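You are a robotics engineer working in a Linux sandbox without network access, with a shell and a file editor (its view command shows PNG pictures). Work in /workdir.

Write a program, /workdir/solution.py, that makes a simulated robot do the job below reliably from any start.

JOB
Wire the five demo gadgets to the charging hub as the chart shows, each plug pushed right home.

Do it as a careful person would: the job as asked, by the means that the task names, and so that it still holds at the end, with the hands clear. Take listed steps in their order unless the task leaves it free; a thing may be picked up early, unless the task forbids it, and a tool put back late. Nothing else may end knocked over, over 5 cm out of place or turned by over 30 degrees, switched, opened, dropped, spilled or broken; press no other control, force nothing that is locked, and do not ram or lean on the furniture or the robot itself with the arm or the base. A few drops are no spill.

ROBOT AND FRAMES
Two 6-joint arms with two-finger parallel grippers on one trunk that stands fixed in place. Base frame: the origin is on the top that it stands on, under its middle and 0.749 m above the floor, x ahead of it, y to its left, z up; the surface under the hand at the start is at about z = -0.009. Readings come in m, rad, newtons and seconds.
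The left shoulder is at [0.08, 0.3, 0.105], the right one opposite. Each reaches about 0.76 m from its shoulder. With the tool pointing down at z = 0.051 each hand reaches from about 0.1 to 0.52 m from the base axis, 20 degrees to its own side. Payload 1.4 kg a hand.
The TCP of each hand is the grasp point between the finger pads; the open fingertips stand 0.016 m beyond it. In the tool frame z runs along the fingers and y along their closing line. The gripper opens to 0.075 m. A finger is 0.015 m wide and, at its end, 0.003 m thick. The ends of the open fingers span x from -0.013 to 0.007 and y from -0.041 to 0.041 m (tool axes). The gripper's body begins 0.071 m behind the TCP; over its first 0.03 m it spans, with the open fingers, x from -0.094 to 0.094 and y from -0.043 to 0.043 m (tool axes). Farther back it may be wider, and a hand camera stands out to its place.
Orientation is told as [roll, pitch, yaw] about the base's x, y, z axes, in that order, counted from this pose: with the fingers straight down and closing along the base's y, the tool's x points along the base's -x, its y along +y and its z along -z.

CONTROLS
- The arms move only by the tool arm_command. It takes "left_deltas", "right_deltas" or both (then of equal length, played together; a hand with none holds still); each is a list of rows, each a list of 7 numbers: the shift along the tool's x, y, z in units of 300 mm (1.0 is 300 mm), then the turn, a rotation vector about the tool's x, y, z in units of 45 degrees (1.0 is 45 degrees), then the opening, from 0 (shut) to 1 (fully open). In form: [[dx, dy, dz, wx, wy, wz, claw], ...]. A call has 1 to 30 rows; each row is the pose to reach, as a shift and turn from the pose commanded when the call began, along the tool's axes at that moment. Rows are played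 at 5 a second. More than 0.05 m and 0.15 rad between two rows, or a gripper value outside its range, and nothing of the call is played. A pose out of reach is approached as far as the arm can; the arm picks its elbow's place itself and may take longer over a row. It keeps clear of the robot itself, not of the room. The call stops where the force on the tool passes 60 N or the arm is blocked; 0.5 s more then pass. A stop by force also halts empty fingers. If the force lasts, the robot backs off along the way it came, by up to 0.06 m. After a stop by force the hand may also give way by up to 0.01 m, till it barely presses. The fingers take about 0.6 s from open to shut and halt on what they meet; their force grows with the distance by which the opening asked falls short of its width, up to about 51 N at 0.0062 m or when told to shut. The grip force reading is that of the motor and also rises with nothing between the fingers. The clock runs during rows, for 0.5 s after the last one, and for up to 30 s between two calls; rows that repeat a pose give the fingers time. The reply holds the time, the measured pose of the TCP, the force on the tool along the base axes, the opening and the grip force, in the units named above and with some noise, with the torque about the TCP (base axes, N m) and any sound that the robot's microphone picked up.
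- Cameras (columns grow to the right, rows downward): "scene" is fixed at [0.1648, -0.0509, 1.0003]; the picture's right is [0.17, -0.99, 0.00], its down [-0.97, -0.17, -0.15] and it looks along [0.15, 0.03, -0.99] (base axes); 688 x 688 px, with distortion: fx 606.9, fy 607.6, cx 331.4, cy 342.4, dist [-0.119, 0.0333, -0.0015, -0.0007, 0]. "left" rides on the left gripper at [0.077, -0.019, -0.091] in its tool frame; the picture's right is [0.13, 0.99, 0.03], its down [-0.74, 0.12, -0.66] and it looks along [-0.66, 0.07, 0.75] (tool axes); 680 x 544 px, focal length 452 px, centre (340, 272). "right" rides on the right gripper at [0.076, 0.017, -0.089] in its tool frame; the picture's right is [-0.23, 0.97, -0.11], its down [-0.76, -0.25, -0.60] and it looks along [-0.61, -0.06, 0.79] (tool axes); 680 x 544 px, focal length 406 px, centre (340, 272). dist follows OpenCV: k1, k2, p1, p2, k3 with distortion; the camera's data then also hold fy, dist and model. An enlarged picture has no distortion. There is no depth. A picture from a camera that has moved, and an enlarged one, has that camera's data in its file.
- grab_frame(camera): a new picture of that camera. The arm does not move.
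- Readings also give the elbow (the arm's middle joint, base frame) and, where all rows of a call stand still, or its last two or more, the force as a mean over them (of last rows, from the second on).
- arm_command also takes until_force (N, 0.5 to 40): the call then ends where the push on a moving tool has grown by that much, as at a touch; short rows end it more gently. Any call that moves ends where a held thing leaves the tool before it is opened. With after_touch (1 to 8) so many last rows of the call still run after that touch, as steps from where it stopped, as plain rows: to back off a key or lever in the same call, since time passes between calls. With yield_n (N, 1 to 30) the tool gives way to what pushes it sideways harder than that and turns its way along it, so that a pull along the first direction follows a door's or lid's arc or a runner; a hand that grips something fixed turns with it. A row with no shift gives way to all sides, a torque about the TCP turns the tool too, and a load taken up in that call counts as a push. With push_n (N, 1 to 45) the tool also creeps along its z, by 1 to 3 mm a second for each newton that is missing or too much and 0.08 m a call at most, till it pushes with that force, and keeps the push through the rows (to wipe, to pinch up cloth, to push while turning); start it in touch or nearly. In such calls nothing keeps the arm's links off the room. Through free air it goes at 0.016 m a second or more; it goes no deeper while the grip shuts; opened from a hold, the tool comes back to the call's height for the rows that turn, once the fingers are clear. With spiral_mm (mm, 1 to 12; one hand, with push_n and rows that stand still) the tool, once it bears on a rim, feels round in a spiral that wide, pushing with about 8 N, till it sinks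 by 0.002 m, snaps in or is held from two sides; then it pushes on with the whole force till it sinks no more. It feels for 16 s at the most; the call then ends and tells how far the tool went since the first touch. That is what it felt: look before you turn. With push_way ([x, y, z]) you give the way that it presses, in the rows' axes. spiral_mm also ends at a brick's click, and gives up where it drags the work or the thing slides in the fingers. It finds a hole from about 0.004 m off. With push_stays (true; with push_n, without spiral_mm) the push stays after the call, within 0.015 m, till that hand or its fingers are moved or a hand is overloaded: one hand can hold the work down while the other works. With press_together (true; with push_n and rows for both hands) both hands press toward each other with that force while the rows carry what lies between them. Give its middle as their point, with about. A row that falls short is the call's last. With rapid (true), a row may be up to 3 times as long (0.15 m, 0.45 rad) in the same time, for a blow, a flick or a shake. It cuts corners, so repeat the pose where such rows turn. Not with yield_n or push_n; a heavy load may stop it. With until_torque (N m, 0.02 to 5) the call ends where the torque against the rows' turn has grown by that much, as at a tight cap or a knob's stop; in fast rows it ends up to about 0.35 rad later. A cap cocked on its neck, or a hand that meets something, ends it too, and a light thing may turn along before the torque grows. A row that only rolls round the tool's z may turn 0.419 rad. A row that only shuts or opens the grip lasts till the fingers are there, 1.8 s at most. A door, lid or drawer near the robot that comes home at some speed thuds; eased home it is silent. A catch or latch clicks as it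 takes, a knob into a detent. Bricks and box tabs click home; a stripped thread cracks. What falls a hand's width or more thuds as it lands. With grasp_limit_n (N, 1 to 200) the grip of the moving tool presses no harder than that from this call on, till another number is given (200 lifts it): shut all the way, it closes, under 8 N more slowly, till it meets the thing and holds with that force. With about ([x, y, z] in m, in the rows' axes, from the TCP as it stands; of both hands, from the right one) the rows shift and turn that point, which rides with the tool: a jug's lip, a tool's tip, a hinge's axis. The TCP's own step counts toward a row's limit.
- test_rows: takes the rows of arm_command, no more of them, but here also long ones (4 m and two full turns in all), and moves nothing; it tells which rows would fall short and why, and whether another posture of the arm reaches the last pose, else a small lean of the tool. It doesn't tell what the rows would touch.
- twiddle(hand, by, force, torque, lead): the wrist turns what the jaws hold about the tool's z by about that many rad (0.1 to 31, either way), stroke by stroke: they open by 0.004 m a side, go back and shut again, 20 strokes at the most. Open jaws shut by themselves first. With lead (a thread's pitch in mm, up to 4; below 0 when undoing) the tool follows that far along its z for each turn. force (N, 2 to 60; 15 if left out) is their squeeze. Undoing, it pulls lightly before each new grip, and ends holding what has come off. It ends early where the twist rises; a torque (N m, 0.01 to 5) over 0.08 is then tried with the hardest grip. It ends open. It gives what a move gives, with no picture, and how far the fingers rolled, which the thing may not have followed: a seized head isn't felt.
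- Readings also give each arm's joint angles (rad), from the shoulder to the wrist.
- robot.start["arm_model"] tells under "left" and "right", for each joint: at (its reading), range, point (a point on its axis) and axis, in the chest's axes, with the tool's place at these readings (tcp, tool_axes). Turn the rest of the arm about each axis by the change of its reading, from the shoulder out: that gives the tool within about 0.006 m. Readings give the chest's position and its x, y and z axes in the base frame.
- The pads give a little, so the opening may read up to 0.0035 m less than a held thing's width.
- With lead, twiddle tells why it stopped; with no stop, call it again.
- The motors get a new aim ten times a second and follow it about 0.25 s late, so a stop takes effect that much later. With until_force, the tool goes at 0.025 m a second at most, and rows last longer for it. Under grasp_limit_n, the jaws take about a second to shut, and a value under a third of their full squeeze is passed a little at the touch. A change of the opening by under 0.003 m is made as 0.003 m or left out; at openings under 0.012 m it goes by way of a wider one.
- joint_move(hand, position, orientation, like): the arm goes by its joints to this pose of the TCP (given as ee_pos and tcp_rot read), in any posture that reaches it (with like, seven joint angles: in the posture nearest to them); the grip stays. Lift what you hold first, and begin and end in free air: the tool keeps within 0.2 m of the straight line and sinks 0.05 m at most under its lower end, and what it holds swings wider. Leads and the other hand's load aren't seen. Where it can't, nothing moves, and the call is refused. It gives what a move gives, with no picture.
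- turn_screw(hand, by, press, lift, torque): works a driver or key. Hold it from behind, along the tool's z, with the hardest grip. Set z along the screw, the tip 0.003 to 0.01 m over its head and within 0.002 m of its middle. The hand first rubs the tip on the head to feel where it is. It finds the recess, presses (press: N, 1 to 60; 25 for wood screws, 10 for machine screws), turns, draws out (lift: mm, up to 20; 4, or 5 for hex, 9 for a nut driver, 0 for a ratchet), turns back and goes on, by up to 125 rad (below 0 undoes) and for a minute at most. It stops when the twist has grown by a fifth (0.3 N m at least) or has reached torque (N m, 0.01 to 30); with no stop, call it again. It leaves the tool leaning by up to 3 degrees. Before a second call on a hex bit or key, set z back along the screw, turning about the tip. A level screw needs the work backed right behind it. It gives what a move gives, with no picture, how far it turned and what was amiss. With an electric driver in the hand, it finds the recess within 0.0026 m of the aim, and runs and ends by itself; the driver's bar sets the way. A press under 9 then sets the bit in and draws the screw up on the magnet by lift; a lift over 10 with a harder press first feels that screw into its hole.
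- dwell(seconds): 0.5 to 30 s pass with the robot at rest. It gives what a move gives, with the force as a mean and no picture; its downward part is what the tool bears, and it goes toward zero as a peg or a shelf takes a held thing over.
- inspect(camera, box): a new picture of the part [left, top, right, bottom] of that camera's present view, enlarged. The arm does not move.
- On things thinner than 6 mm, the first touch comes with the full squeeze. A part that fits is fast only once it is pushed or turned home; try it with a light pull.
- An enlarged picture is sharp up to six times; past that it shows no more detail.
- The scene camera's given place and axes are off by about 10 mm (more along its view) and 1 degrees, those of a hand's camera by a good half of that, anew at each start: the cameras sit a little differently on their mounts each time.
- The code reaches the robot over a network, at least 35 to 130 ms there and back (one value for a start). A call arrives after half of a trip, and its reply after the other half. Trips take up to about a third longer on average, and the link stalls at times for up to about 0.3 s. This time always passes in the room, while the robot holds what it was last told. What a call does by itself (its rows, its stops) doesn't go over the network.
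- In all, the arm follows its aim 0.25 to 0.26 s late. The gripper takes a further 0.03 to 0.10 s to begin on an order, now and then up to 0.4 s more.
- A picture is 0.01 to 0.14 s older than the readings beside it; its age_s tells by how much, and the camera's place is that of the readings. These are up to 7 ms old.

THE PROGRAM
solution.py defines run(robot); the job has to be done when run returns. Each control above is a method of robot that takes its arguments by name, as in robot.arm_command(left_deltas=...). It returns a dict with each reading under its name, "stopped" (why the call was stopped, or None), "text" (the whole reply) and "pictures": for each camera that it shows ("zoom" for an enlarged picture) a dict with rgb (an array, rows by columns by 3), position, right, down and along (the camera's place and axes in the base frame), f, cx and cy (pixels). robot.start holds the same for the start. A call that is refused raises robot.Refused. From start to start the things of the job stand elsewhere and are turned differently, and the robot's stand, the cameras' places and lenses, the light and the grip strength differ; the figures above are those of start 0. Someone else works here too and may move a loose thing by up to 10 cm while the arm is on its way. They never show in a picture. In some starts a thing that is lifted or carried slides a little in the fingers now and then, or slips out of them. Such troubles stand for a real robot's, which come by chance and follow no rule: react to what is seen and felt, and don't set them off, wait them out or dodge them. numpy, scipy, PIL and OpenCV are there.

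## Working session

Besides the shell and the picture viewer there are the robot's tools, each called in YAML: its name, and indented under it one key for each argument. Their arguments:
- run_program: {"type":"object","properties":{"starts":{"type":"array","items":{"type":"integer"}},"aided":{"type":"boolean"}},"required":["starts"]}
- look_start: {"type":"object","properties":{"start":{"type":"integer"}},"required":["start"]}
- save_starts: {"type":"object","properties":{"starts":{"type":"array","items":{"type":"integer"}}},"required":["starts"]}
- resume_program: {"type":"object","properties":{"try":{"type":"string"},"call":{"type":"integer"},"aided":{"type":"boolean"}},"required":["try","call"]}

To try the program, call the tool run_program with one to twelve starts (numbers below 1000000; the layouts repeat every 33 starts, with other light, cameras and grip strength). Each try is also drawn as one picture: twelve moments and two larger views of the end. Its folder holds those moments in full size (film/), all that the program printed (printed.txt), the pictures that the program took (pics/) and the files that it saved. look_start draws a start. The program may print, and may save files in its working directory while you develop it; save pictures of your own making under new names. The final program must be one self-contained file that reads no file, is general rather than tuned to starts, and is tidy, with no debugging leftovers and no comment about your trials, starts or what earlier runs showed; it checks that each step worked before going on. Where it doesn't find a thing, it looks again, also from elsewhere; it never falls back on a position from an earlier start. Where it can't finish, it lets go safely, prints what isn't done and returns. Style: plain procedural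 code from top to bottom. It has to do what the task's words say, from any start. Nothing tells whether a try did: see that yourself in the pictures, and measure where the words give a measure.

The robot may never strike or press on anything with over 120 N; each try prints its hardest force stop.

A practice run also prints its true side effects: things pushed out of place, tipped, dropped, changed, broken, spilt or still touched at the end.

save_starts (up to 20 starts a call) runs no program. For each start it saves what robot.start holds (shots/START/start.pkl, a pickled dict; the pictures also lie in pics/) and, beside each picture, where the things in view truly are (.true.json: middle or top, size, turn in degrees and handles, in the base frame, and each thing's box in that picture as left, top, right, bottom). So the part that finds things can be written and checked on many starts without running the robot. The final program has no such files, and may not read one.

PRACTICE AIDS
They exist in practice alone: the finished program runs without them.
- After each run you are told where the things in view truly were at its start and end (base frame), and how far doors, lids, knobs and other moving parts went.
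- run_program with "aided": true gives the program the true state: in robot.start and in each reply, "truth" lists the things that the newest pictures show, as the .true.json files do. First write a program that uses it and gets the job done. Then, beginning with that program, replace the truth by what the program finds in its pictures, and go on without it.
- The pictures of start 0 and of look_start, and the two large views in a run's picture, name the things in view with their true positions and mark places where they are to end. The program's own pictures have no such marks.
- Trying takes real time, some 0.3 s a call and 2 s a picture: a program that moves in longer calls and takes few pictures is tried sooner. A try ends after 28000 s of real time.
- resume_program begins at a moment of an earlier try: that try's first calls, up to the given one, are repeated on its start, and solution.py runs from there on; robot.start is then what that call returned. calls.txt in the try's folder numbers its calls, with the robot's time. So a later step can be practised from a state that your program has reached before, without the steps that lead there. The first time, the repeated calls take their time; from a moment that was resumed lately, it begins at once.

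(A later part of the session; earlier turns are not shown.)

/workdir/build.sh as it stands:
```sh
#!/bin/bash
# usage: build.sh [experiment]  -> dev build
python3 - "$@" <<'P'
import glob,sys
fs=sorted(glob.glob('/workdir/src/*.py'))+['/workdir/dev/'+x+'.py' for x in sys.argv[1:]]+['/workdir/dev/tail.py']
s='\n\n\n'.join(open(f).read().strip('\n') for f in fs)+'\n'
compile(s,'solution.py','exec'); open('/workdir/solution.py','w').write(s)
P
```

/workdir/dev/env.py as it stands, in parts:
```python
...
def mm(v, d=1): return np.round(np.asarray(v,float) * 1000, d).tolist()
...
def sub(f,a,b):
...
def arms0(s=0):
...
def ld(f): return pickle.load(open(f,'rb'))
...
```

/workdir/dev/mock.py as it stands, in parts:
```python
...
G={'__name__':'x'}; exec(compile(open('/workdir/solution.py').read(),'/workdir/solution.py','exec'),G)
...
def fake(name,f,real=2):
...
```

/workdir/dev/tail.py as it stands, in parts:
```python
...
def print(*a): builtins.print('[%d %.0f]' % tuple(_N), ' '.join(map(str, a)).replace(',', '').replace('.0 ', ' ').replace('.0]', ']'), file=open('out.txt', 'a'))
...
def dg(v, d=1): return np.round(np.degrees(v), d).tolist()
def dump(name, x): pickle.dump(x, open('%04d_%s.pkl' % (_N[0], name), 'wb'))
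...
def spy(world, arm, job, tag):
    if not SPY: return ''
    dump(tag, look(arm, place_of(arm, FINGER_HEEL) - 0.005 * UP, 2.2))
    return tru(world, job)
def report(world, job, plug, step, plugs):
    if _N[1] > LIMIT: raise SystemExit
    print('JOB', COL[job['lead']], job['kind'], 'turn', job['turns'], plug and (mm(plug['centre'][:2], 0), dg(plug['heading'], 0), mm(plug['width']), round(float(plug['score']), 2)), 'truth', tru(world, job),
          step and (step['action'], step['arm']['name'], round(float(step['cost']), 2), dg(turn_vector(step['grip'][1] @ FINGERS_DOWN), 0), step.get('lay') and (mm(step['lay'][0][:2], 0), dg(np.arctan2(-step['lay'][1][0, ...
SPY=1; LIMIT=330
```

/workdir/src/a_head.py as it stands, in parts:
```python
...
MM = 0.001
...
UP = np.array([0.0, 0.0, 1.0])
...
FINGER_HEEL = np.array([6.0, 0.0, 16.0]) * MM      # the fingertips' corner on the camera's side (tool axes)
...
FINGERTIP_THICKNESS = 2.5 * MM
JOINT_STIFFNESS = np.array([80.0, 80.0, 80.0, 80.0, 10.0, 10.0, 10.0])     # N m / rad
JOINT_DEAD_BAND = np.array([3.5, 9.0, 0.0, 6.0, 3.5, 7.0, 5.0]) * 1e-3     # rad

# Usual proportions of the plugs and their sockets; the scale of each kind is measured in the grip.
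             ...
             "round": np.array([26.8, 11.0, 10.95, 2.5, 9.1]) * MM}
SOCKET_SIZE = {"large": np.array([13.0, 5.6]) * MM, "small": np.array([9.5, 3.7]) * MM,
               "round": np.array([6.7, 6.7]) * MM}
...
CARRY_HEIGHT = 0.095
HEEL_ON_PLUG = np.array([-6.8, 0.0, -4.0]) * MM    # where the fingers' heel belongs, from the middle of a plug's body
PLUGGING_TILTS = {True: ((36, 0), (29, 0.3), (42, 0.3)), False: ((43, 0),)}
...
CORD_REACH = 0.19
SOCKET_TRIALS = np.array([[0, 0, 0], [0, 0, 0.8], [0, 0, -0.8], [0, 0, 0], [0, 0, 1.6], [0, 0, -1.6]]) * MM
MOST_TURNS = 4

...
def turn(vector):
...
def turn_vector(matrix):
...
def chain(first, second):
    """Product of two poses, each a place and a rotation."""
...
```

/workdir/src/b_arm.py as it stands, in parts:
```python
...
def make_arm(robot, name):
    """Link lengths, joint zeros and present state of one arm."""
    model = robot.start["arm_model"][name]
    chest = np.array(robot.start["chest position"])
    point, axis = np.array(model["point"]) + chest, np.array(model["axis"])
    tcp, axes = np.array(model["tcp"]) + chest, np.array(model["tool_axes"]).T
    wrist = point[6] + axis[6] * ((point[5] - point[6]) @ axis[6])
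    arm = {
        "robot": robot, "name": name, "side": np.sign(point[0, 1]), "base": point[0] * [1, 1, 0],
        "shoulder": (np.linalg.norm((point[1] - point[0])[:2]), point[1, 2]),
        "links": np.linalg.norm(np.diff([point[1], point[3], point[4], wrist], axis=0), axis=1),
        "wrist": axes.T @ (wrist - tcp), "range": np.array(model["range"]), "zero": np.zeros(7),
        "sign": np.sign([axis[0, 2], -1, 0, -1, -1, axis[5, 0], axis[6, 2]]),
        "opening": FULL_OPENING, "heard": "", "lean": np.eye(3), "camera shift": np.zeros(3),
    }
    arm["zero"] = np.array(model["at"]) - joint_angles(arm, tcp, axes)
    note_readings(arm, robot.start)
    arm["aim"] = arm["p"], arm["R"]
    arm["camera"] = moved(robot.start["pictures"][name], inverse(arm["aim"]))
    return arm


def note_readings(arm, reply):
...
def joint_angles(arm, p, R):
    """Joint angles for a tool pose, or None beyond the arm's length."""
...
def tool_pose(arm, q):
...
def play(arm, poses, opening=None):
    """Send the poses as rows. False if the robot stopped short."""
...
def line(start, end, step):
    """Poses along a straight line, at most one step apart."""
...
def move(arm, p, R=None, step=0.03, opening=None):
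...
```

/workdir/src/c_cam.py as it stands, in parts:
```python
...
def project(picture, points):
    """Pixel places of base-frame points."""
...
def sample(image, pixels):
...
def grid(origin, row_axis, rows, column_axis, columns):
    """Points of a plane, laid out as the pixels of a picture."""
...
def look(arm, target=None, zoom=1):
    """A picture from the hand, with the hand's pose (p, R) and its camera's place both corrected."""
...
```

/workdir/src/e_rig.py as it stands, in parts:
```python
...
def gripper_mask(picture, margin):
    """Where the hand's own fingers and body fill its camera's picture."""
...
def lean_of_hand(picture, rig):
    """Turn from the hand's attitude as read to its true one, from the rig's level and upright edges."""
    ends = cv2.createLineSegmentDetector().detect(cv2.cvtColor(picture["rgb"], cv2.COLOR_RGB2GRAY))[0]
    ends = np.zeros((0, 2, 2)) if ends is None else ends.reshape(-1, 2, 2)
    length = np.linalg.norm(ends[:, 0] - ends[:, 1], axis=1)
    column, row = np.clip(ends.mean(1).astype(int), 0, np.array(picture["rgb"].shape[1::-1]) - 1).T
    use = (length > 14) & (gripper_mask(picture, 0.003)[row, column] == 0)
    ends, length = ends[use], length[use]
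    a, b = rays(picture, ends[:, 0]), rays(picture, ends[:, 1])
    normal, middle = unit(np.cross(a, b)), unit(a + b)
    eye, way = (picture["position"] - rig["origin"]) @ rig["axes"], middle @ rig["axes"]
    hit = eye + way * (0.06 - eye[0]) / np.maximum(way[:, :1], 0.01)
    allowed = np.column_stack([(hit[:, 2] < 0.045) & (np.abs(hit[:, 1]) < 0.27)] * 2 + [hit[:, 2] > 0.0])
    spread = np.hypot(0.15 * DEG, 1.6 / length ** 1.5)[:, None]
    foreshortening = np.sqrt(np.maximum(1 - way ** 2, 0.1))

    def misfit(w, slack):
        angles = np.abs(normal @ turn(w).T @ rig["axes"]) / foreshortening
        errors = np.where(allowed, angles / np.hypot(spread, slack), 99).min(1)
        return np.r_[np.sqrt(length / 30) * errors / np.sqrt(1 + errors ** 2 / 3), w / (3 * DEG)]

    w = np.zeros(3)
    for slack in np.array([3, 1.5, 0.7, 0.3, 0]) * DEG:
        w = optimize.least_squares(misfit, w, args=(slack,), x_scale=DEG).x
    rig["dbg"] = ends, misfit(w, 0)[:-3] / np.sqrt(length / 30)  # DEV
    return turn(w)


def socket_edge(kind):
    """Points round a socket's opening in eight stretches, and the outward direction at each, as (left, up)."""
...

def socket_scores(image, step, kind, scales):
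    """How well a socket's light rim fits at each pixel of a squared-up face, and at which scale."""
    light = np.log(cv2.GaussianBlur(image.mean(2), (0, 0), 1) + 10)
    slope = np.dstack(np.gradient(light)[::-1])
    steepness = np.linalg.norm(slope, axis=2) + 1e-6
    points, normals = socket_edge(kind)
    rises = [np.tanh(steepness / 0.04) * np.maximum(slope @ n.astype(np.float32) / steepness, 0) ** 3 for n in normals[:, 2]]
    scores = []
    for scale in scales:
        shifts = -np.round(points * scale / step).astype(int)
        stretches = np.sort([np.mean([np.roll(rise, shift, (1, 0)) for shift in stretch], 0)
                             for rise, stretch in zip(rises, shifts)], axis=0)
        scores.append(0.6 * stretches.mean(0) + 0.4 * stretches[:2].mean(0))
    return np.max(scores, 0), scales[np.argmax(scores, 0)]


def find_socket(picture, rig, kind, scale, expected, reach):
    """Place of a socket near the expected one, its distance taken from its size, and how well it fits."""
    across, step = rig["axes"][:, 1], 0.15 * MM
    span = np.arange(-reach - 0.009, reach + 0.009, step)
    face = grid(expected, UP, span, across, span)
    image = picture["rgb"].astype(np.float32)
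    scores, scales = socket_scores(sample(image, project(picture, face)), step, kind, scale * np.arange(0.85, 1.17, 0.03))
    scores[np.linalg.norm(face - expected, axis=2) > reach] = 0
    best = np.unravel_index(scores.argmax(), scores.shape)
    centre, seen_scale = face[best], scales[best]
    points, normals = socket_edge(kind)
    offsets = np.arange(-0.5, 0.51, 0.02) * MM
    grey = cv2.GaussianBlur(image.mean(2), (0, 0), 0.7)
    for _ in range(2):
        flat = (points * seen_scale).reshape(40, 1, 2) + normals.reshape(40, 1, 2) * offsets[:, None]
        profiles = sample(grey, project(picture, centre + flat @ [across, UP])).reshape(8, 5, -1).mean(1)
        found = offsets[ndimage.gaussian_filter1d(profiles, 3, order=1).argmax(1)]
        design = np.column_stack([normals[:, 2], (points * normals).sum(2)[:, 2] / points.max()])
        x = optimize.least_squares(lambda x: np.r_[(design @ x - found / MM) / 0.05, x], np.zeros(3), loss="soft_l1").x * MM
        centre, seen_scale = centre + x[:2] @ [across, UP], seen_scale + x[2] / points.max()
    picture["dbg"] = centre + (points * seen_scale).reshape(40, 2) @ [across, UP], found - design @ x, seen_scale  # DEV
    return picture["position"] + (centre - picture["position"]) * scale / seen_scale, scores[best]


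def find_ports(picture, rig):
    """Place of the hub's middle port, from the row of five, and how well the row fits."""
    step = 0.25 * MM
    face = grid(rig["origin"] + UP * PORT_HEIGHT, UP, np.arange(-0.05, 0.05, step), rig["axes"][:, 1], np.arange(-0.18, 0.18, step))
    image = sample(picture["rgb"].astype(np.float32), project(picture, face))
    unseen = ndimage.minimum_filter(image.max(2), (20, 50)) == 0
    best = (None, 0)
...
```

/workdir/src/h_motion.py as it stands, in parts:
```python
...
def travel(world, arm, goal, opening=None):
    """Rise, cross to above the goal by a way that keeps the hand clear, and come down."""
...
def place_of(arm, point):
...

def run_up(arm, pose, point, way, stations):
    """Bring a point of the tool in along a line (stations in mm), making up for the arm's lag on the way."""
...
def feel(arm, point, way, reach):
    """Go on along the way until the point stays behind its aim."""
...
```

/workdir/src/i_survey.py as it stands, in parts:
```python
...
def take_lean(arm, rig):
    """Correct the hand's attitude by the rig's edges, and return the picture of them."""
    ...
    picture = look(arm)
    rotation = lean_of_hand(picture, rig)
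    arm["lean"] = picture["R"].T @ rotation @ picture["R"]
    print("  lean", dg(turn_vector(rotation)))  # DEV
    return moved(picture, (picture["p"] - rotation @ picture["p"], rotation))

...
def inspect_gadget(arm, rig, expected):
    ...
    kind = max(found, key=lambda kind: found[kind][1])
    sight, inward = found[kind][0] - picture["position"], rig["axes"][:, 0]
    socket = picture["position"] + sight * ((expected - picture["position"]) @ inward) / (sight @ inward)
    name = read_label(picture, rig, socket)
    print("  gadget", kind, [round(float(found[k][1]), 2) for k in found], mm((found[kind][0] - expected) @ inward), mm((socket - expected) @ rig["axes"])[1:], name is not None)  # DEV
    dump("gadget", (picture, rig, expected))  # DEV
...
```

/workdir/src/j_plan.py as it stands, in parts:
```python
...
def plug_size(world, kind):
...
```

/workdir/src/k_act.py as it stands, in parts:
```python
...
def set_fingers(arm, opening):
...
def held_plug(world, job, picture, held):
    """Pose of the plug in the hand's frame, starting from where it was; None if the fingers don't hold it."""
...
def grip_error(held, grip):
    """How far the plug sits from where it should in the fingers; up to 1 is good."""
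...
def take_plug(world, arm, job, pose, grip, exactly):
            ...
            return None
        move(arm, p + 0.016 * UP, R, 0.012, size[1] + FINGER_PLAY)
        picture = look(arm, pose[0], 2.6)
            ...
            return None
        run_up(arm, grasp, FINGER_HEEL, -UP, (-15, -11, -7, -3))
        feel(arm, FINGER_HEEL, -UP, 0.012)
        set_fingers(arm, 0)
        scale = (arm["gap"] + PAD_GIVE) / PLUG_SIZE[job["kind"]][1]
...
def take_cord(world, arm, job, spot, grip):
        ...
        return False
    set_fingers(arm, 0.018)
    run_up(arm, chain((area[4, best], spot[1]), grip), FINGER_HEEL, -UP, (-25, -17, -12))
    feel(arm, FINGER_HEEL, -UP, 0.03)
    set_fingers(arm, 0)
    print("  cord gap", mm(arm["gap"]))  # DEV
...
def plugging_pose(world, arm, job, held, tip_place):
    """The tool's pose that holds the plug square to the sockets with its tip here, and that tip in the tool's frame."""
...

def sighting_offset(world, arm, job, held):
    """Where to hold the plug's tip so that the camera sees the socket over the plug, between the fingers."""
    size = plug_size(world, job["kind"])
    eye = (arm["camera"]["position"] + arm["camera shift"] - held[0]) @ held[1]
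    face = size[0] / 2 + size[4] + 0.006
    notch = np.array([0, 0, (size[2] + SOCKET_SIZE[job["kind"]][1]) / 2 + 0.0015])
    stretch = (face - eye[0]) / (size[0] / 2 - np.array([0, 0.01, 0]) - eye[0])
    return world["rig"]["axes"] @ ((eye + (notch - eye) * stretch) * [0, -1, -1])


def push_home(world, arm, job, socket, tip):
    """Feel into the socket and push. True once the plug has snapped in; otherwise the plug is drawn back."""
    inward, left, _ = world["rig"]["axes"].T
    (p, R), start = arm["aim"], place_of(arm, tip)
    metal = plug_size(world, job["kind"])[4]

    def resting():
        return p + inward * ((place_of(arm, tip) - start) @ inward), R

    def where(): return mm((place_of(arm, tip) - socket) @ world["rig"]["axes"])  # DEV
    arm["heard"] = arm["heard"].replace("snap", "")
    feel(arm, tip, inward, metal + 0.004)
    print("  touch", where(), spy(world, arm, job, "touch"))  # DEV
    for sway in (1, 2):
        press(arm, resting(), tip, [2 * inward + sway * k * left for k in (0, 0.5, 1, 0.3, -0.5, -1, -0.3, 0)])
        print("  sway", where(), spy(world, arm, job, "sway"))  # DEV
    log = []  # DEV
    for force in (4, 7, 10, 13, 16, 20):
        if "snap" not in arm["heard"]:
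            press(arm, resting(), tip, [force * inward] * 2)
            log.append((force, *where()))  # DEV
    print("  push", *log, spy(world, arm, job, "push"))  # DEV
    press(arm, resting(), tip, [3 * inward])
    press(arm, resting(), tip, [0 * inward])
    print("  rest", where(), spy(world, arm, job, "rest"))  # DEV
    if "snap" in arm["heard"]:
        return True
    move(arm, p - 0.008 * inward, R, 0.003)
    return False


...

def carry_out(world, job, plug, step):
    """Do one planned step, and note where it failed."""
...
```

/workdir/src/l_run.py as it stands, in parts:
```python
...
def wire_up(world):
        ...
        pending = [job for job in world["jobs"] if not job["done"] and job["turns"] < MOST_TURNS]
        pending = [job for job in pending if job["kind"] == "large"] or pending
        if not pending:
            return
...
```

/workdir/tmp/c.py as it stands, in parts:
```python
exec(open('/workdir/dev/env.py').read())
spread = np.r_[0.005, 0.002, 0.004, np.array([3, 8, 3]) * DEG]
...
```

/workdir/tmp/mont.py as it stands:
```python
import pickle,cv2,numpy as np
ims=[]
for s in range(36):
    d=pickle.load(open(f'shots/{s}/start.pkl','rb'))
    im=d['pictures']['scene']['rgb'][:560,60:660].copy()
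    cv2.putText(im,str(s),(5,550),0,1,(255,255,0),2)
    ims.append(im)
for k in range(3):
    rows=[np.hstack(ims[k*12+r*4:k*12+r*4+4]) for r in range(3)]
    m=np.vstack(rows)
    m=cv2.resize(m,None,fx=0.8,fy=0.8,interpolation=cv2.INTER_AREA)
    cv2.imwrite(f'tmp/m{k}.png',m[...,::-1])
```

run_program:
  starts: [31]
  aided: true

```text
start 31: the program ran to its end; ended at 130 s after 85 calls; force stops 0; side effects: none; picture: runs/026_start31/film.png
truly, at the start (base frame, m): yellow lead middle [0.312, 0.208, -0.006]; yellow large plug middle [0.275, 0.372, -0.004], turned 3.0 degrees; yellow round plug middle [0.316, 0.037, -0.002], turned 168.0 degrees; red lead middle [0.172, 0.044, -0.006]; red large plug middle [0.194, 0.207, -0.004], turned -14.0 degrees; red small plug middle [0.233, -0.093, -0.004], turned -126.0 degrees; green lead middle [0.355, 0.089, -0.005]; green large plug middle [0.38, 0.251, -0.004], turned -1.0 degrees; green round plug middle [0.321, -0.077, -0.002], turned 167.0 degrees; blue lead middle [0.284, -0.073, -0.006]; blue large plug middle [0.301, 0.086, -0.004], turned -28.0 degrees; blue small plug middle [0.36, -0.214, -0.004], turned -139.0 degrees; purple lead middle [0.212, 0.15, -0.006]; purple large plug middle [0.202, 0.319, -0.004], turned 6.0 degrees; purple small plug middle [0.214, -0.018, -0.004], turned -169.0 degrees; camera module middle [0.388, -0.364, 0.007], turned -92.0 degrees
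truly, at the end (base frame, m): yellow lead middle [0.312, 0.208, -0.006]; yellow round plug middle [0.316, 0.037, -0.002], turned 168.0 degrees; red lead middle [0.172, 0.044, -0.006]; red large plug middle [0.194, 0.207, -0.004], turned -14.0 degrees; red small plug middle [0.233, -0.093, -0.004], turned -126.0 degrees; green lead middle [0.355, 0.089, -0.005]; green large plug middle [0.38, 0.251, -0.004], turned -1.0 degrees; green round plug middle [0.321, -0.077, -0.002], turned 167.0 degrees; blue lead middle [0.284, -0.073, -0.006]; blue large plug middle [0.301, 0.086, -0.004], turned -28.0 degrees; blue small plug middle [0.36, -0.214, -0.004], turned -139.0 degrees; purple lead middle [0.212, 0.15, -0.006]; purple small plug middle [0.214, -0.018, -0.004], turned -169.0 degrees; camera module middle [0.388, -0.364, 0.007], turned -92.0 degrees; loudspeaker middle [0.385, -0.424, 0.007], turned -92.0 degrees; front cover middle [0.259, -0.363, 0.002], turned -114.0 degrees
```

```bash
cd /workdir && python3 - <<'E'
exec(open('/workdir/dev/env.py').read())
o=ld(glob.glob(f'/workdir/runs/026_start31/*_out.pkl')[0]); arm=arms0(31)[0]
last=None
for tag,p,R,r in o:
    note_readings(arm,r)
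    if tag!=last: print('\n',tag,end=': ')
    last=tag
    print(str(mm(arm['p']-p)).replace(',',''),end=' ')
print()
for tag,p,R,r in o[1:8]:
    note_readings(arm,r); q=np.array(r['left_joint angles'])
    print(mm(joint_angles(arm,p,R)-q,0),mm(joint_angles(arm,arm['p'],arm['R'])-q,0),r['left_contact_force'],r['left_torque'])
E
```

```text
 in: [-4.0 3.1 -1.2] 
 same: [-3.4 2.8 -1.0] [-3.5 3.1 -2.0] [-2.4 2.2 -2.4] [-2.5 2.5 -2.8] [-3.4 3.7 -3.6] [-3.7 1.8 -2.9] [-2.7 1.8 -2.6] [-3.4 2.8 -1.8] [-3.7 2.0 -1.6] [-4.7 3.7 -2.4] [-3.3 3.2 -3.4] [-2.9 4.1 -2.7] 
 zero: [-2.9 4.1 -2.7] [-2.9 4.1 -2.7] [-2.9 4.1 -2.7] [-2.9 4.1 -2.7] [-2.9 4.1 -2.7] [-2.9 4.1 -2.7] [-2.9 4.1 -2.7] [-2.9 4.1 -2.7] 
 zero6: [-2.9 4.1 -2.7] [-2.9 4.1 -2.7] [-2.9 4.1 -2.7] [-2.9 4.1 -2.7] 
 hold: [-4.0 5.0 -3.3] [-3.3 2.4 -2.2] [-3.6 2.6 -4.1] [-3.5 3.5 -2.5] [-2.8 3.9 -3.0] [-4.2 2.9 -3.0] [-3.3 1.9 -2.4] [-5.0 3.6 -2.3] [-2.1 4.0 -2.3] [-4.1 3.3 -2.8] [-3.7 3.8 -2.7] [-3.7 3.1 -1.5] 
 slow: [-3.0 3.5 -1.3] [-3.0 2.5 -2.9] [-3.3 2.1 -2.6] [-3.4 2.0 -2.0] [-3.0 2.9 -2.1] [-2.7 3.2 -1.9] [-2.5 2.0 -1.9] [-2.7 2.9 -2.6] 
 uf: [-2.2 4.0 -1.8] [-3.2 2.3 -1.8] [-3.4 2.4 -3.0] [-3.3 1.9 -2.9] [-3.4 2.9 -2.1] [-2.5 2.9 -2.4] [-2.3 2.6 -2.9] [-3.3 2.9 -2.5] 
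 step: [-3.1 3.7 -2.4] [-3.5 3.7 -2.4] [-3.8 3.0 -3.5] [-3.4 2.9 -3.2] [-3.8 2.9 -3.2] [-3.7 3.1 -3.0] [-3.3 3.0 -3.1] [-2.5 2.8 -3.6] [-2.9 2.8 -3.6] [-2.9 3.9 -3.7] [-2.1 2.8 -3.2] [-2.3 2.8 -3.1] [-2.7 2.8 -3.1] [-2.1 3.1 -3.1] [-2.5 3.1 -3.1] [-3.1 3.2 -3.9] [-3.5 3.2 -3.9] [-2.7 2.1 -3.5] [-2.9 1.9 -3.3] [-2.6 1.9 -3.7] [-2.2 1.7 -3.6] [-2.5 1.9 -3.6] [-2.8 2.0 -3.6] [-2.3 2.3 -2.7] [-2.7 2.3 -2.7] [-2.0 1.6 -3.1] [-2.4 1.6 -3.1] [-2.2 2.1 -3.1] [-1.6 2.4 -2.4] [-2.0 2.4 -2.4] 
[-1.0, 5.0, 0.0, -4.0, -19.0, -1.0, -6.0] [0.0, -1.0, 0.0, -1.0, -1.0, 0.0, 0.0] [-1.4, 0.5, -0.9] [0.01, 0.05, 0.01]
[-3.0, 9.0, 0.0, -9.0, -12.0, -4.0, -6.0] [-0.0, 0.0, 0.0, 2.0, -2.0, 2.0, -1.0] [-2.1, 1.2, -1.2] [0.04, 0.02, 0.01]
[-3.0, 2.0, 0.0, -6.0, -8.0, -6.0, -6.0] [-1.0, 1.0, 0.0, 1.0, -0.0, -2.0, -1.0] [-0.8, 1.9, -0.7] [0.0, 0.01, 0.04]
[-3.0, 2.0, 0.0, -9.0, -6.0, -4.0, -6.0] [-1.0, -1.0, 0.0, 1.0, -2.0, 2.0, -0.0] [-1.6, 0.4, -1.1] [0.04, -0.01, 0.03]
[-1.0, 9.0, 0.0, -16.0, -5.0, -4.0, -4.0] [-1.0, 2.0, 0.0, -0.0, -0.0, -0.0, -0.0] [-1.2, 0.9, -0.5] [0.01, 0.0, 0.01]
[-8.0, 5.0, 0.0, -11.0, -8.0, -8.0, -11.0] [0.0, 2.0, 0.0, -0.0, -0.0, 1.0, -0.0] [-1.6, 0.4, -0.3] [0.02, -0.02, 0.06]
[-5.0, 3.0, 0.0, -9.0, -6.0, -6.0, -8.0] [-1.0, 1.0, 0.0, 0.0, -1.0, -0.0, -2.0] [-0.7, 0.3, -0.6] [0.01, 0.02, 0.05]
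```

```bash
cd /workdir
python3 - <<'E'
exec(open('/workdir/dev/env.py').read())
import re
sub('a_head.py','JOINT_DEAD_BAND = np.array([3.5, 9.0, 0.0, 6.0, 3.5, 7.0, 5.0]) * 1e-3     # rad\n','')
sub('a_head.py','"large": np.array([13.0, 5.6])','"large": np.array([12.76, 5.5])')
sub('a_head.py','SOCKET_TRIALS = np.array([[0, 0, 0], [0, 0, 0.8], [0, 0, -0.8], [0, 0, 0], [0, 0, 1.6], [0, 0, -1.6]]) * MM\nMOST_TURNS = 4',
 'TRIAL_HEIGHTS = ((0,), (0, 0.9, -0.9), (0, 1.7, -1.7))     # mm over the socket as seen, after each sighting\nSWAYS = (0.5, 1, 0.3, -0.5, -1, -0.3, 1, 2, 0.6, -1, -2, -0.6, 0)      # N\nMOST_TURNS = 7')
sub('a_head.py','[-6.8, 0.0, -4.0]','[-7.0, 0.0, -4.5]')
sub('a_head.py','FINGERS_DOWN\n\n\n\n\ndef chain','FINGERS_DOWN\n\n\ndef chain')
sub('b_arm.py','"lean": np.eye(3), ','"lean": np.eye(3), "leans": [], ')
# lean
sub('i_survey.py','''    rotation = lean_of_hand(picture, rig)
    arm["lean"] = picture["R"].T @ rotation @ picture["R"]
    print("  lean", dg(turn_vector(rotation)))  # DEV
''','''    arm["leans"].append(picture["R"].T @ lean_of_hand(picture, rig))
    arm["lean"] = turn(np.median(arm["leans"], 0))
    rotation = picture["R"] @ arm["lean"] @ picture["R"].T
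    print("  lean", dg(picture["R"] @ arm["leans"][-1]), dg(turn_vector(rotation)))  # DEV
''')
sub('e_rig.py','    return turn(w)\n','    return w\n')
sub('e_rig.py','"""Turn from the hand','"""Turn vector from the hand')
# sockets
sub('e_rig.py','def socket_scores(image, step, kind, scales):','def socket_scores(image, step, kind, scales, unseen=False):')
sub('e_rig.py','''for n in normals[:, 2]]
    scores = []''','''for n in normals[:, 2]]
    rises = np.where(unseen, np.float32(0.5), rises)
    scores = []''')
s=open('/workdir/src/e_rig.py').read()
a=s.index('def find_socket'); b=s.index('def find_ports')
s=s[:a]+'''def find_socket(picture, rig, kind, scale, expected, reach, hidden=None):
    """Place of a socket near the expected one, and how well it fits.

    Its distance is taken from its size or, where a mask tells what the fingers hide of it, left as expected.
    """
    across, step = rig["axes"][:, 1], 0.15 * MM
    span = np.arange(-reach - 0.009, reach + 0.009, step)
    face = grid(expected, UP, span, across, span)
    image, pixels, whole = picture["rgb"].astype(np.float32), project(picture, face), hidden is None
    hidden = np.zeros(image.shape[:2], np.uint8) if whole else hidden
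    sizes = scale * (np.arange(0.85, 1.17, 0.03) if whole else np.ones(1))
    scores, scales = socket_scores(sample(image, pixels), step, kind, sizes, sample(hidden, pixels) > 0)
    scores[np.linalg.norm(face - expected, axis=2) > reach] = 0
    best = np.unravel_index(scores.argmax(), scores.shape)
    centre, seen_scale = face[best], scales[best]
    points, normals = socket_edge(kind)
    offsets = np.arange(-0.5, 0.51, 0.02) * MM
    grey = cv2.GaussianBlur(image.mean(2), (0, 0), 0.7)
    design = np.column_stack([normals[:, 2], (points * normals).sum(2)[:, 2] / points.max() * whole])
    for _ in range(2):
        flat = (points * seen_scale).reshape(40, 1, 2) + normals.reshape(40, 1, 2) * offsets[:, None]
        pixels = project(picture, centre + flat @ [across, UP])
        profiles = sample(grey, pixels).reshape(8, 5, -1).mean(1)
        found = offsets[ndimage.gaussian_filter1d(profiles, 3, order=1).argmax(1)]
        weights = (sample(hidden, pixels).reshape(8, -1).mean(1) < 0.3) / 0.05
        x = optimize.least_squares(lambda x: np.r_[(design @ x - found / MM) * weights, x], np.zeros(3), loss="soft_l1").x * MM
        centre, seen_scale = centre + x[:2] @ [across, UP], seen_scale + x[2] / points.max()
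    picture["dbg"] = centre + (points * seen_scale)[weights > 0].reshape(-1, 2) @ [across, UP], found - design @ x, seen_scale  # DEV
    return picture["position"] + (centre - picture["position"]) * scale / seen_scale, scores[best]


def on_face(rig, eye, seen, point):
    """Where the line of sight meets the face through the point."""
    inward = rig["axes"][:, 0]
    return eye + (seen - eye) * ((point - eye) @ inward) / ((seen - eye) @ inward)


'''+s[b:]
open('/workdir/src/e_rig.py','w').write(s)
sub('i_survey.py','''    sight, inward = found[kind][0] - picture["position"], rig["axes"][:, 0]
    socket = picture["position"] + sight * ((expected - picture["position"]) @ inward) / (sight @ inward)
''','''    socket = on_face(rig, picture["position"], found[kind][0], expected)
''')
sub('i_survey.py','mm((found[kind][0] - expected) @ inward)','mm((found[kind][0] - expected) @ rig["axes"][:, 0])')
s=open('/workdir/src/h_motion.py').read()
s=s[:s.index('def run_up')]+'''def lower(arm, pose, beyond):
    """Let the fingertips down to this pose and so much beyond, or until something stops them."""
    goal = pose[0] + pose[1] @ FINGER_HEEL - beyond * UP
    p = arm["aim"][0] + (arm["aim"][1] - pose[1]) @ FINGER_HEEL
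    log = []  # DEV
    for count in range(16):
        error = goal - place_of(arm, FINGER_HEEL)
        over_it = count > 1 or np.linalg.norm(error[:2]) < max(0.002, -error[2] - 0.014)
        p = p + error * [0.8, 0.8, 0] + UP * over_it * np.clip(0.6 * error[2], -0.006, -0.003)
        move(arm, p, pose[1], 0.005)
        height = (place_of(arm, FINGER_HEEL) - goal)[2]
        log.append(mm(place_of(arm, FINGER_HEEL) - goal))  # DEV
        if height < 0 or (height > -error[2] - 0.0007 and arm["p"][2] - p[2] > 0.007):
            break
    print("  lower", log[0], [x[2] for x in log], log[-1], mm(arm["p"][2] - p[2]))  # DEV


def wound_up(arm, start, pose, point, forces):
    """Aims that wind up the joints' springs so that a point of the tool, held at this pose, pushes with these forces."""
    q = joint_angles(arm, *pose)
    places = np.array([chain(tool_pose(arm, q + change), (point, np.eye(3)))[0] for change in 1e-5 * np.eye(8, 7)])
    levers = (places[:7] - places[7]) / 1e-5
    low, high = arm["range"].T
    poses = [start]
    for force in forces:
        poses += line(poses[-1], tool_pose(arm, np.clip(q + levers @ force / JOINT_STIFFNESS, low + 0.02, high - 0.02)), 0.025)
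    return poses[1:]


def poke(arm, pose, tip, way):
    """Back off, run in to the pose and lean on what is there. Returns how far the tip ends from its place."""
    p, R = pose[0] + arm["lag"], pose[1]
    poses = line(arm["aim"], (p - 0.016 * way, R), 0.02) + [(p - way * back * MM, R) for back in (16, 10, 5, 2, 0)]
    play(arm, poses + wound_up(arm, poses[-1], poses[-1], tip, [way, 2 * way]))
    error = place_of(arm, tip) - pose[0] - R @ tip
    arm["lag"] = arm["lag"] - 0.55 * np.clip(error - way * (error @ way), -0.004, 0.004)
    return error
'''
open('/workdir/src/h_motion.py','w').write(s)

sub('k_act.py','''        run_up(arm, grasp, FINGER_HEEL, -UP, (-15, -11, -7, -3))
        feel(arm, FINGER_HEEL, -UP, 0.012)
''','''        lower(arm, grasp, size[2] / 2 - 0.003)
''')
sub('k_act.py','move(arm, p + 0.016 * UP, R, 0.012,','move(arm, p + 0.02 * UP, R, 0.012,')
sub('k_act.py','''    run_up(arm, chain((area[4, best], spot[1]), grip), FINGER_HEEL, -UP, (-25, -17, -12))
    feel(arm, FINGER_HEEL, -UP, 0.03)
''','''    p, R = chain((area[4, best], spot[1]), grip)
    move(arm, p + 0.02 * UP, R, 0.012, 0.018)
    lower(arm, (p, R), 0.02)
''')
sub('k_act.py','    set_fingers(arm, 0.018)\n','')
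sub('k_act.py','    feel(arm, FINGER_HEEL, -UP, 0.03)\n','    lower(arm, pose, 0.02)\n')
s=open('/workdir/src/k_act.py').read()
a=s.index('def sighting_offset'); b=s.index('def carry_out')
s=s[:a]+'''def sighting_offset(world, arm, job, held):
    """Where to set the plug's tip on the face so that the camera sees the socket over the plug, between the fingers."""
    size = plug_size(world, job["kind"])
    eye = (arm["camera"]["position"] + arm["camera shift"] - held[0]) @ held[1]
    notch = np.array([0, 0, (size[2] + SOCKET_SIZE[job["kind"]][1]) / 2 + 0.001])
    stretch = (size[0] / 2 + size[4] - eye[0]) / (size[0] / 2 - np.array([0, 0.01, 0]) - eye[0])
    return world["rig"]["axes"] @ ((eye + (notch - eye) * stretch) * [0, -1, -1])


def first_look(world, arm, job, held):
    """Hold the plug aside and find its socket. Returns the plug's pose in the hand, the socket and the camera's place."""
    rig, kind, aside = world["rig"], job["kind"], -np.sign(arm["camera"]["position"][1])
    expected = arm["origin"] + rig["axes"] @ job["socket"]
    for offset in ([-35, 24 * aside, 20], [-35, -26 * aside, 30], [-45, 10 * aside, 40]):
        travel(world, arm, plugging_pose(world, arm, job, held, expected + rig["axes"] @ offset * MM)[0])
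        held = held_plug(world, job, take_lean(arm, rig), held)
        if held is None:
            break
        picture = look(arm, expected, 3.5)
        socket, score = find_socket(picture, rig, kind, world["scale"][kind], expected, 0.017)
        print("  socket", mm((socket - expected) @ rig["axes"]), round(float(score), 2)); dump("first", (picture, rig, kind, world["scale"][kind], expected))  # DEV
        if score > 0.75:
            return held, socket, picture["position"]
    return None, None, None


def sight_socket(world, arm, job, held, socket, eye):
    """Set the plug's tip on the face under the socket, and measure both anew in one picture."""
    rig, kind = world["rig"], job["kind"]
    log = []  # DEV
    for _ in range(5):
        pose, tip = plugging_pose(world, arm, job, held, socket + sighting_offset(world, arm, job, held))
        error = poke(arm, pose, tip, rig["axes"][:, 0]) @ rig["axes"]
        socket = on_face(rig, eye, socket, place_of(arm, tip))
        log.append(mm(error))  # DEV
        if (np.abs(error) < [0.002, 0.0012, 0.0012]).all():
            break
    print("  sight", *log)  # DEV
    picture = look(arm, socket - 0.008 * UP, 3.2)
    held = held_plug(world, job, picture, held)
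    if held:
        socket = on_face(rig, picture["position"], socket, place_of(arm, plugging_pose(world, arm, job, held, socket)[1]))
        seen, score = find_socket(picture, rig, kind, world["scale"][kind], socket, 0.006, gripper_mask(picture, 0.0004))
        print("  close", mm((seen - socket) @ rig["axes"]), round(float(score), 2)); dump("close", (picture, rig, kind, world["scale"][kind], socket, seen, held))  # DEV
        socket = seen if score > 0.62 else socket
    return held, socket, picture["position"]


def push_home(world, arm, job, held, target):
    """Set the plug's tip on the target, wiggle it in and push. True once the plug has snapped home."""
    axes = world["rig"]["axes"]
    inward, left, _ = axes.T
    pose, tip = plugging_pose(world, arm, job, held, target)

    def depth():
        return (place_of(arm, tip) - target) @ inward

    def push(*forces):
        resting = pose[0] + arm["lag"] + depth() * inward, pose[1]
        play(arm, wound_up(arm, arm["aim"], resting, tip, [ahead * inward + aside * left for ahead, aside in forces]))
        log.append((forces[-1][0], *mm((place_of(arm, tip) - target) @ axes)))  # DEV

    log = []  # DEV
    for count in range(6):
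        error = poke(arm, pose, tip, inward) @ axes
        log.append(mm(error))  # DEV
        if error[0] > 0.0012 or (np.abs(error[1:]) < np.array([1.0, 0.5]) * (1 + 0.15 * count) * MM).all():
            break
    print("  poke", *log, spy(world, arm, job, "touch")); log = []  # DEV
    snaps = arm["heard"].count("snap")
    push(*[(2, sway) for sway in SWAYS], (5, 0), (8, 0), (11, 0), (14, 0), (14, 0))
    for force in (19, 24, 30, None):
        push((6, 0), (2, 0))
        if arm["heard"].count("snap") > snaps or depth() < 0.002 or force is None:
            break
        push((force / 2, 0), (force, 0), (force, 1.5), (force, -1.5), (force, 0))
    print("  push", *log, spy(world, arm, job, "push"))  # DEV
    push((0, 0))
    if arm["heard"].count("snap") > snaps:
        return True
    for back in (0.03, 0.05, 0.07):
        if depth() > 0.001:
            move(arm, pose[0] + arm["lag"] - back * inward, pose[1], 0.005)
            print("  pulled", mm(depth()))  # DEV
    return False


def plug_in(world, arm, job, held, grip):
    """Bring the held plug to its socket and push it home."""
    held, socket, eye = first_look(world, arm, job, held)
    arm["lag"] = world["rig"]["axes"] @ USUAL_LAG
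    for heights in TRIAL_HEIGHTS:
        if held:
            held, socket, eye = sight_socket(world, arm, job, held, socket, eye)
        if not held or grip_error(held, grip) > 2:
            break
        if any(push_home(world, arm, job, held, socket + UP * height * MM) for height in heights):
            return True
    move(arm, arm["p"] - 0.03 * world["rig"]["axes"][:, 0], arm["R"], 0.01)
    return False


'''+s[b:]
open('/workdir/src/k_act.py','w').write(s)
sub('a_head.py','# N m / rad\n','# N m / rad\nUSUAL_LAG = np.array([3.0, 0.0, 2.5]) * MM         # of a hand that moves ahead\n')
sub('/workdir/dev/tail.py','SPY=1; LIMIT=330','SPY=0; LIMIT=900')
sub('/workdir/dev/tail.py',"    if not SPY: return ''\n","    if not SPY or job['kind'] == 'large': return ''\n")
sub('/workdir/dev/tail.py','SPY=0;','SPY=1;')
E
./build.sh && cat dev/mock.py | head -60
```

```text
"""Smoke test of solution.py's control flow with a fake robot and faked perception results."""
import pickle,os,sys,random,numpy as np
os.makedirs('/tmp/mock',exist_ok=True); os.chdir('/tmp/mock'); os.system('rm -f /tmp/mock/*')
G={'__name__':'x'}; exec(compile(open('/workdir/solution.py').read(),'/workdir/solution.py','exec'),G)
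G['dump']=lambda *a:None
random.seed(int(sys.argv[1]) if len(sys.argv)>1 else 0)
D=pickle.load(open('/workdir/runs/017_start0/D.pkl','rb')); S=D['start']
Rot=G['Rotation']
class Robot:
    start=S
    class Refused(Exception): pass
    def __init__(s):
        s.A={n:G['make_arm'](s,n) for n in('left','right')}; s.t=0; s.w=0.0141
    def reply(s,text=''):
        r=dict(S,t=s.t,text=text,stopped=None)
        for n,a in s.A.items():
            r[n+'_ee_pos']=a['p'].tolist(); r[n+'_tcp_rot']=Rot.from_matrix(a['R']@G['FINGERS_DOWN']).as_euler('xyz').tolist(); r[n+'_gripper_width']=a['gap']
        return r
    def arm_command(s,**k):
        for n,a in s.A.items():
            rows=k.get(n+'_deltas')
            if rows is None: continue
            assert 1<=len(rows)<=30
            x=np.vstack([np.zeros(7),rows]); assert (x[:,6]>=0).all() and (x[:,6]<=1).all()
            assert np.linalg.norm(np.diff(x[:,:3],axis=0),axis=1).max()*0.3<0.05
            W=Rot.from_rotvec(x[:,3:6]*np.pi/4); assert (W[:-1].inv()*W[1:]).magnitude().max()<0.15
            a['p'],a['R']=a['p']+a['R']@x[-1,:3]*0.3,a['R']@W[-1].as_matrix(); a['gap']=x[-1,6]*0.075 or s.w; s.t+=0.5+0.2*len(rows)
        return s.reply('heard: snap' if random.random()<0.15 else 'heard: pop' if random.random()<0.005 else '')
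    def dwell(s,**k): return s.reply()
    def cam(s,c): return S['pictures']['scene'] if c=='scene' else G['moved'](s.A[c]['camera'],(s.A[c]['p'],s.A[c]['R']))
    def grab_frame(s,camera): return {'text':'','pictures':{camera:s.cam(camera)}}
    def inspect(s,camera,box): return {'text':'','pictures':{'zoom':D['chart'] if camera=='scene' else s.cam(camera)}}
R=Robot()
def fake(name,f,real=2):
    o=G[name]; n=[0]
    def g(*a,**k):
        n[0]+=1
        if n[0]<=real or random.random()<0.01: o(*a,**k)
        return f(*a,**k)
    G[name]=g
def cache(name,key):
    o=G[name]; c={}
    def g(*a):
        k=key(*a)
        if k not in c: c[k]=o(*a)
        return c[k]
    G[name]=g
ok=lambda p=0.93: random.random()<p
fake('take_tiles',lambda *a:D['tiles'])
cache('lead_layers',lambda t,*a:len(t)); cache('find_plugs',lambda o,*a:float(o.sum()))
fake('fingertip_offset',lambda *a:np.zeros(3)); fake('lean_of_hand',lambda *a:np.eye(3))
fake('find_ports',lambda p,rig:(rig['origin']+[0,0,0.019],0.9),1)
fake('find_socket',lambda p,rig,kind,sc,e,*a:(e,0.9-0.1*random.random() if ok() else 0.3))
ref=pickle.load(open('/workdir/dev/ref.pkl','rb'))
fake('read_label',lambda p,rig,s:ref[[1,2,-1,0,-2].index(round((s-rig['origin'])@rig['axes'][:,1]/0.105))])
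def fp(p,m,size,start,*a,**k):
    return (*start,0.9 if ok(0.96) else 0.1)
fake('fit_plug',fp,5)
def ts(p,m,e,r,h): R.w={10:0.0096,11:0.0096,8:0.0116 if abs(h-0.00825)<1e-5 else 0.0141}[round(h*1000)]; return e if ok() else None
fake('thickest_spot',ts)
```

```bash
cd /workdir && sed -i "s/fake('lean_of_hand',lambda \*a:np.eye(3))/fake('lean_of_hand',lambda *a:np.zeros(3))/" dev/mock.py && python3 - <<'E'
exec(open('/workdir/dev/env.py').read())
sub('l_run.py','''        pending = [job for job in pending if job["kind"] == "large"] or pending
''','''        if GADGETS_FIRST: pending = [job for job in pending if job["kind"] != "large"]  # DEV
        pending = [job for job in pending if job["kind"] == "large"] or pending
''')
sub('/workdir/dev/tail.py','LIMIT=900','LIMIT=380; GADGETS_FIRST=1')
E
./build.sh && tail -5 dev/mock.py && timeout 300 python3 dev/mock.py 2>&1 | tail -8 | cut -c1-200
```

```text
fake('thickest_spot',ts)
def tc(*a): R.w=0.003; return ok(0.7)
fake('take_cord',tc,9)
G['run'](R)
os.system("grep -c . out.txt 2>/dev/null && grep -E 'RESULT|Not|OUT OF|TIGHT|LOOK' out.txt | cut -c1-60 | awk '{print $3,$NF}' | sort | uniq -c")
88
      1 RESULT False
      1 RESULT True
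      1 TIGHT 108.2]
rm, q + change), (point, np.eye(3)))[0] for change in 1e-5 * np.eye(8, 7)])
                                            ~~^~~~~~~~
TypeError: unsupported operand type(s) for +: 'NoneType' and 'float'
```

```bash
cd /workdir && python3 - <<'E'
exec(open('/workdir/dev/env.py').read())
sub('h_motion.py','''    q = joint_angles(arm, *pose)
    places''','''    q = joint_angles(arm, *pose)
    if q is None:
        return [start]
    places''')
sub('/workdir/dev/mock.py',"G['run'](R)","fake('wound_up',lambda arm,start,pose,*a:G['line'](start,(pose[0]-arm['lag'],pose[1]),0.02),30)\nG['LIMIT']=1e9; G['GADGETS_FIRST']=0\nG['run'](R)")
E
./build.sh && timeout 300 python3 dev/mock.py 2>&1 | tail -8 | cut -c1-200
```

```text
384
      1 Not 1.
      2 Not 3.
      1 Not 5.
      1 OUT np.float64(0.
      1 OUT np.float64(0.25
     31 RESULT False
      6 RESULT True
```

run_program:
  starts: [2,17,31]
  aided: true

```text
start 2: the program ran to its end; ended at 439 s after 303 calls; force stops 1, the hardest at 68 N; side effects: none; picture: runs/027_start2/film.png
truly, at the start (base frame, m): yellow lead middle [0.332, -0.041, -0.004]; yellow large plug middle [0.357, 0.099, -0.003], turned 26.0 degrees; yellow round plug middle [0.23, -0.163, -0.002], turned 160.0 degrees; red lead middle [0.149, -0.093, -0.005]; red large plug middle [0.138, 0.067, -0.003], turned 24.0 degrees; red small plug middle [0.175, -0.239, -0.003], turned -124.0 degrees; green lead middle [0.317, -0.11, -0.003]; green large plug middle [0.342, 0.02, -0.003], turned 16.0 degrees; green round plug middle [0.284, -0.263, -0.002], turned 177.0 degrees; blue lead middle [0.349, -0.198, -0.005]; blue large plug middle [0.271, -0.052, -0.003], turned 33.0 degrees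; blue small plug middle [0.371, -0.363, -0.003], turned 177.0 degrees; purple lead middle [0.192, -0.019, -0.003]; purple large plug middle [0.292, 0.113, -0.003], turned -45.0 degrees; purple small plug middle [0.17, -0.175, -0.003], turned -166.0 degrees; wiring chart middle [0.62, -0.149, 0.206], turned -97.0 degrees
truly, at the end (base frame, m): yellow lead middle [0.321, -0.037, -0.005]; yellow large plug middle [0.364, 0.119, -0.003], turned 2.0 degrees; yellow round plug middle [0.227, -0.175, -0.002], turned 155.0 degrees; red lead middle [0.129, 0.047, -0.005]; red large plug middle [0.029, 0.184, -0.003], turned 38.0 degrees; red small plug middle [0.251, -0.063, -0.003], turned -109.0 degrees; green lead middle [0.258, -0.112, -0.002]; green large plug middle [0.33, 0.017, -0.003], turned -35.0 degrees; green round plug middle [0.27, -0.253, -0.001], turned -149.0 degrees; blue lead middle [0.252, -0.262, -0.001]; blue large plug middle [0.253, -0.12, 0.0], turned -33.0 degrees; blue small plug middle [0.372, -0.355, -0.003], turned -105.0 degrees; purple lead middle [0.217, -0.206, 0.004]; purple large plug middle [0.225, -0.073, -0.001], turned 16.0 degrees; purple small plug middle [0.293, -0.226, 0.0], turned -65.0 degrees; front cover middle [0.26, -0.56, 0.002], turned -96.0 degrees

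start 17: the program ran to its end; ended at 396 s after 258 calls; force stops 0; side effects: none; picture: runs/027_start17/film.png
truly, at the start (base frame, m): yellow lead middle [0.26, 0.015, 0.002]; yellow large plug middle [0.341, 0.167, 0.002], turned -28.0 degrees; yellow round plug middle [0.175, -0.133, 0.004], turned 149.0 degrees; red lead middle [0.14, 0.057, 0.0]; red large plug middle [0.206, 0.194, 0.002], turned -46.0 degrees; red small plug middle [0.186, -0.08, 0.002], turned -166.0 degrees; green lead middle [0.297, -0.139, 0.0]; green large plug middle [0.33, 0.029, 0.002], turned -12.0 degrees; green round plug middle [0.26, -0.306, 0.003], turned 165.0 degrees; blue lead middle [0.225, -0.054, 0.002]; blue large plug middle [0.255, 0.109, 0.002], turned -21.0 degrees; blue small plug middle [0.263, -0.212, 0.002], turned -163.0 degrees; purple lead middle [0.293, 0.031, 0.001]; purple large plug middle [0.27, 0.174, 0.002], turned 60.0 degrees; purple small plug middle [0.351, -0.102, 0.003], turned -158.0 degrees; camera module middle [0.316, -0.458, 0.012], turned -101.0 degrees
truly, at the end (base frame, m): yellow lead middle [0.278, 0.086, 0.003]; yellow large plug middle [0.337, 0.196, 0.002], turned 158.0 degrees; yellow round plug middle [0.312, 0.111, 0.006], turned -18.0 degrees; red lead middle [0.205, 0.091, 0.004]; red large plug middle [0.189, 0.212, 0.002], turned -29.0 degrees; red small plug middle [0.332, 0.08, 0.004], turned -95.0 degrees; green lead middle [0.239, -0.105, 0.002]; green large plug middle [0.33, 0.018, 0.002], turned -8.0 degrees; green round plug middle [0.211, -0.222, 0.004], turned -133.0 degrees; blue lead middle [0.277, -0.047, 0.003]; blue large plug middle [0.279, 0.123, 0.003], turned 10.0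 degrees; blue small plug middle [0.24, -0.209, 0.002], turned 146.0 degrees; purple lead middle [0.288, 0.032, 0.001]; purple large plug middle [0.27, 0.179, 0.002], turned 57.0 degrees; purple small plug middle [0.347, -0.108, 0.003], turned -149.0 degrees; front cover middle [0.222, -0.46, 0.008], turned -87.0 degrees

start 31: the program ran to its end; ended at 440 s after 328 calls; force stops 0; side effects: none; picture: runs/027_start31/film.png
truly, at the start (base frame, m): yellow lead middle [0.312, 0.208, -0.006]; yellow large plug middle [0.275, 0.372, -0.004], turned 3.0 degrees; yellow round plug middle [0.316, 0.037, -0.002], turned 168.0 degrees; red lead middle [0.172, 0.044, -0.006]; red large plug middle [0.194, 0.207, -0.004], turned -14.0 degrees; red small plug middle [0.233, -0.093, -0.004], turned -126.0 degrees; green lead middle [0.355, 0.089, -0.005]; green large plug middle [0.38, 0.251, -0.004], turned -1.0 degrees; green round plug middle [0.321, -0.077, -0.002], turned 167.0 degrees; blue lead middle [0.284, -0.073, -0.006]; blue large plug middle [0.301, 0.086, -0.004], turned -28.0 degrees; blue small plug middle [0.36, -0.214, -0.004], turned -139.0 degrees; purple lead middle [0.212, 0.15, -0.006]; purple large plug middle [0.202, 0.319, -0.004], turned 6.0 degrees; purple small plug middle [0.214, -0.018, -0.004], turned -169.0 degrees; camera module middle [0.388, -0.364, 0.007], turned -92.0 degrees
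truly, at the end (base frame, m): yellow lead middle [0.242, 0.216, -0.002]; yellow large plug middle [0.301, 0.35, -0.004], turned -54.0 degrees; yellow round plug middle [0.328, 0.131, -0.001], turned -90.0 degrees; red lead middle [0.196, 0.185, 0.0]; red large plug middle [0.258, 0.319, 0.0], turned -36.0 degrees; red small plug middle [0.239, 0.164, -0.001], turned -44.0 degrees; green lead middle [0.352, 0.057, 0.015]; green large plug middle [0.365, 0.211, -0.004], turned -6.0 degrees; green round plug middle [0.431, -0.044, 0.059], turned -93.0 degrees; blue lead middle [0.291, 0.069, 0.018]; blue large plug middle [0.225, 0.182, -0.004], turned -10.0 degrees; blue small plug middle [0.436, 0.059, 0.058], turned -91.0 degrees; purple lead middle [0.297, -0.069, 0.018]; purple large plug middle [0.204, 0.067, -0.004], turned 22.0 degrees; purple small plug middle [0.427, -0.148, 0.058], turned -92.0 degrees; chassis middle [0.251, -0.483, 0.003], turned -80.0 degrees
```

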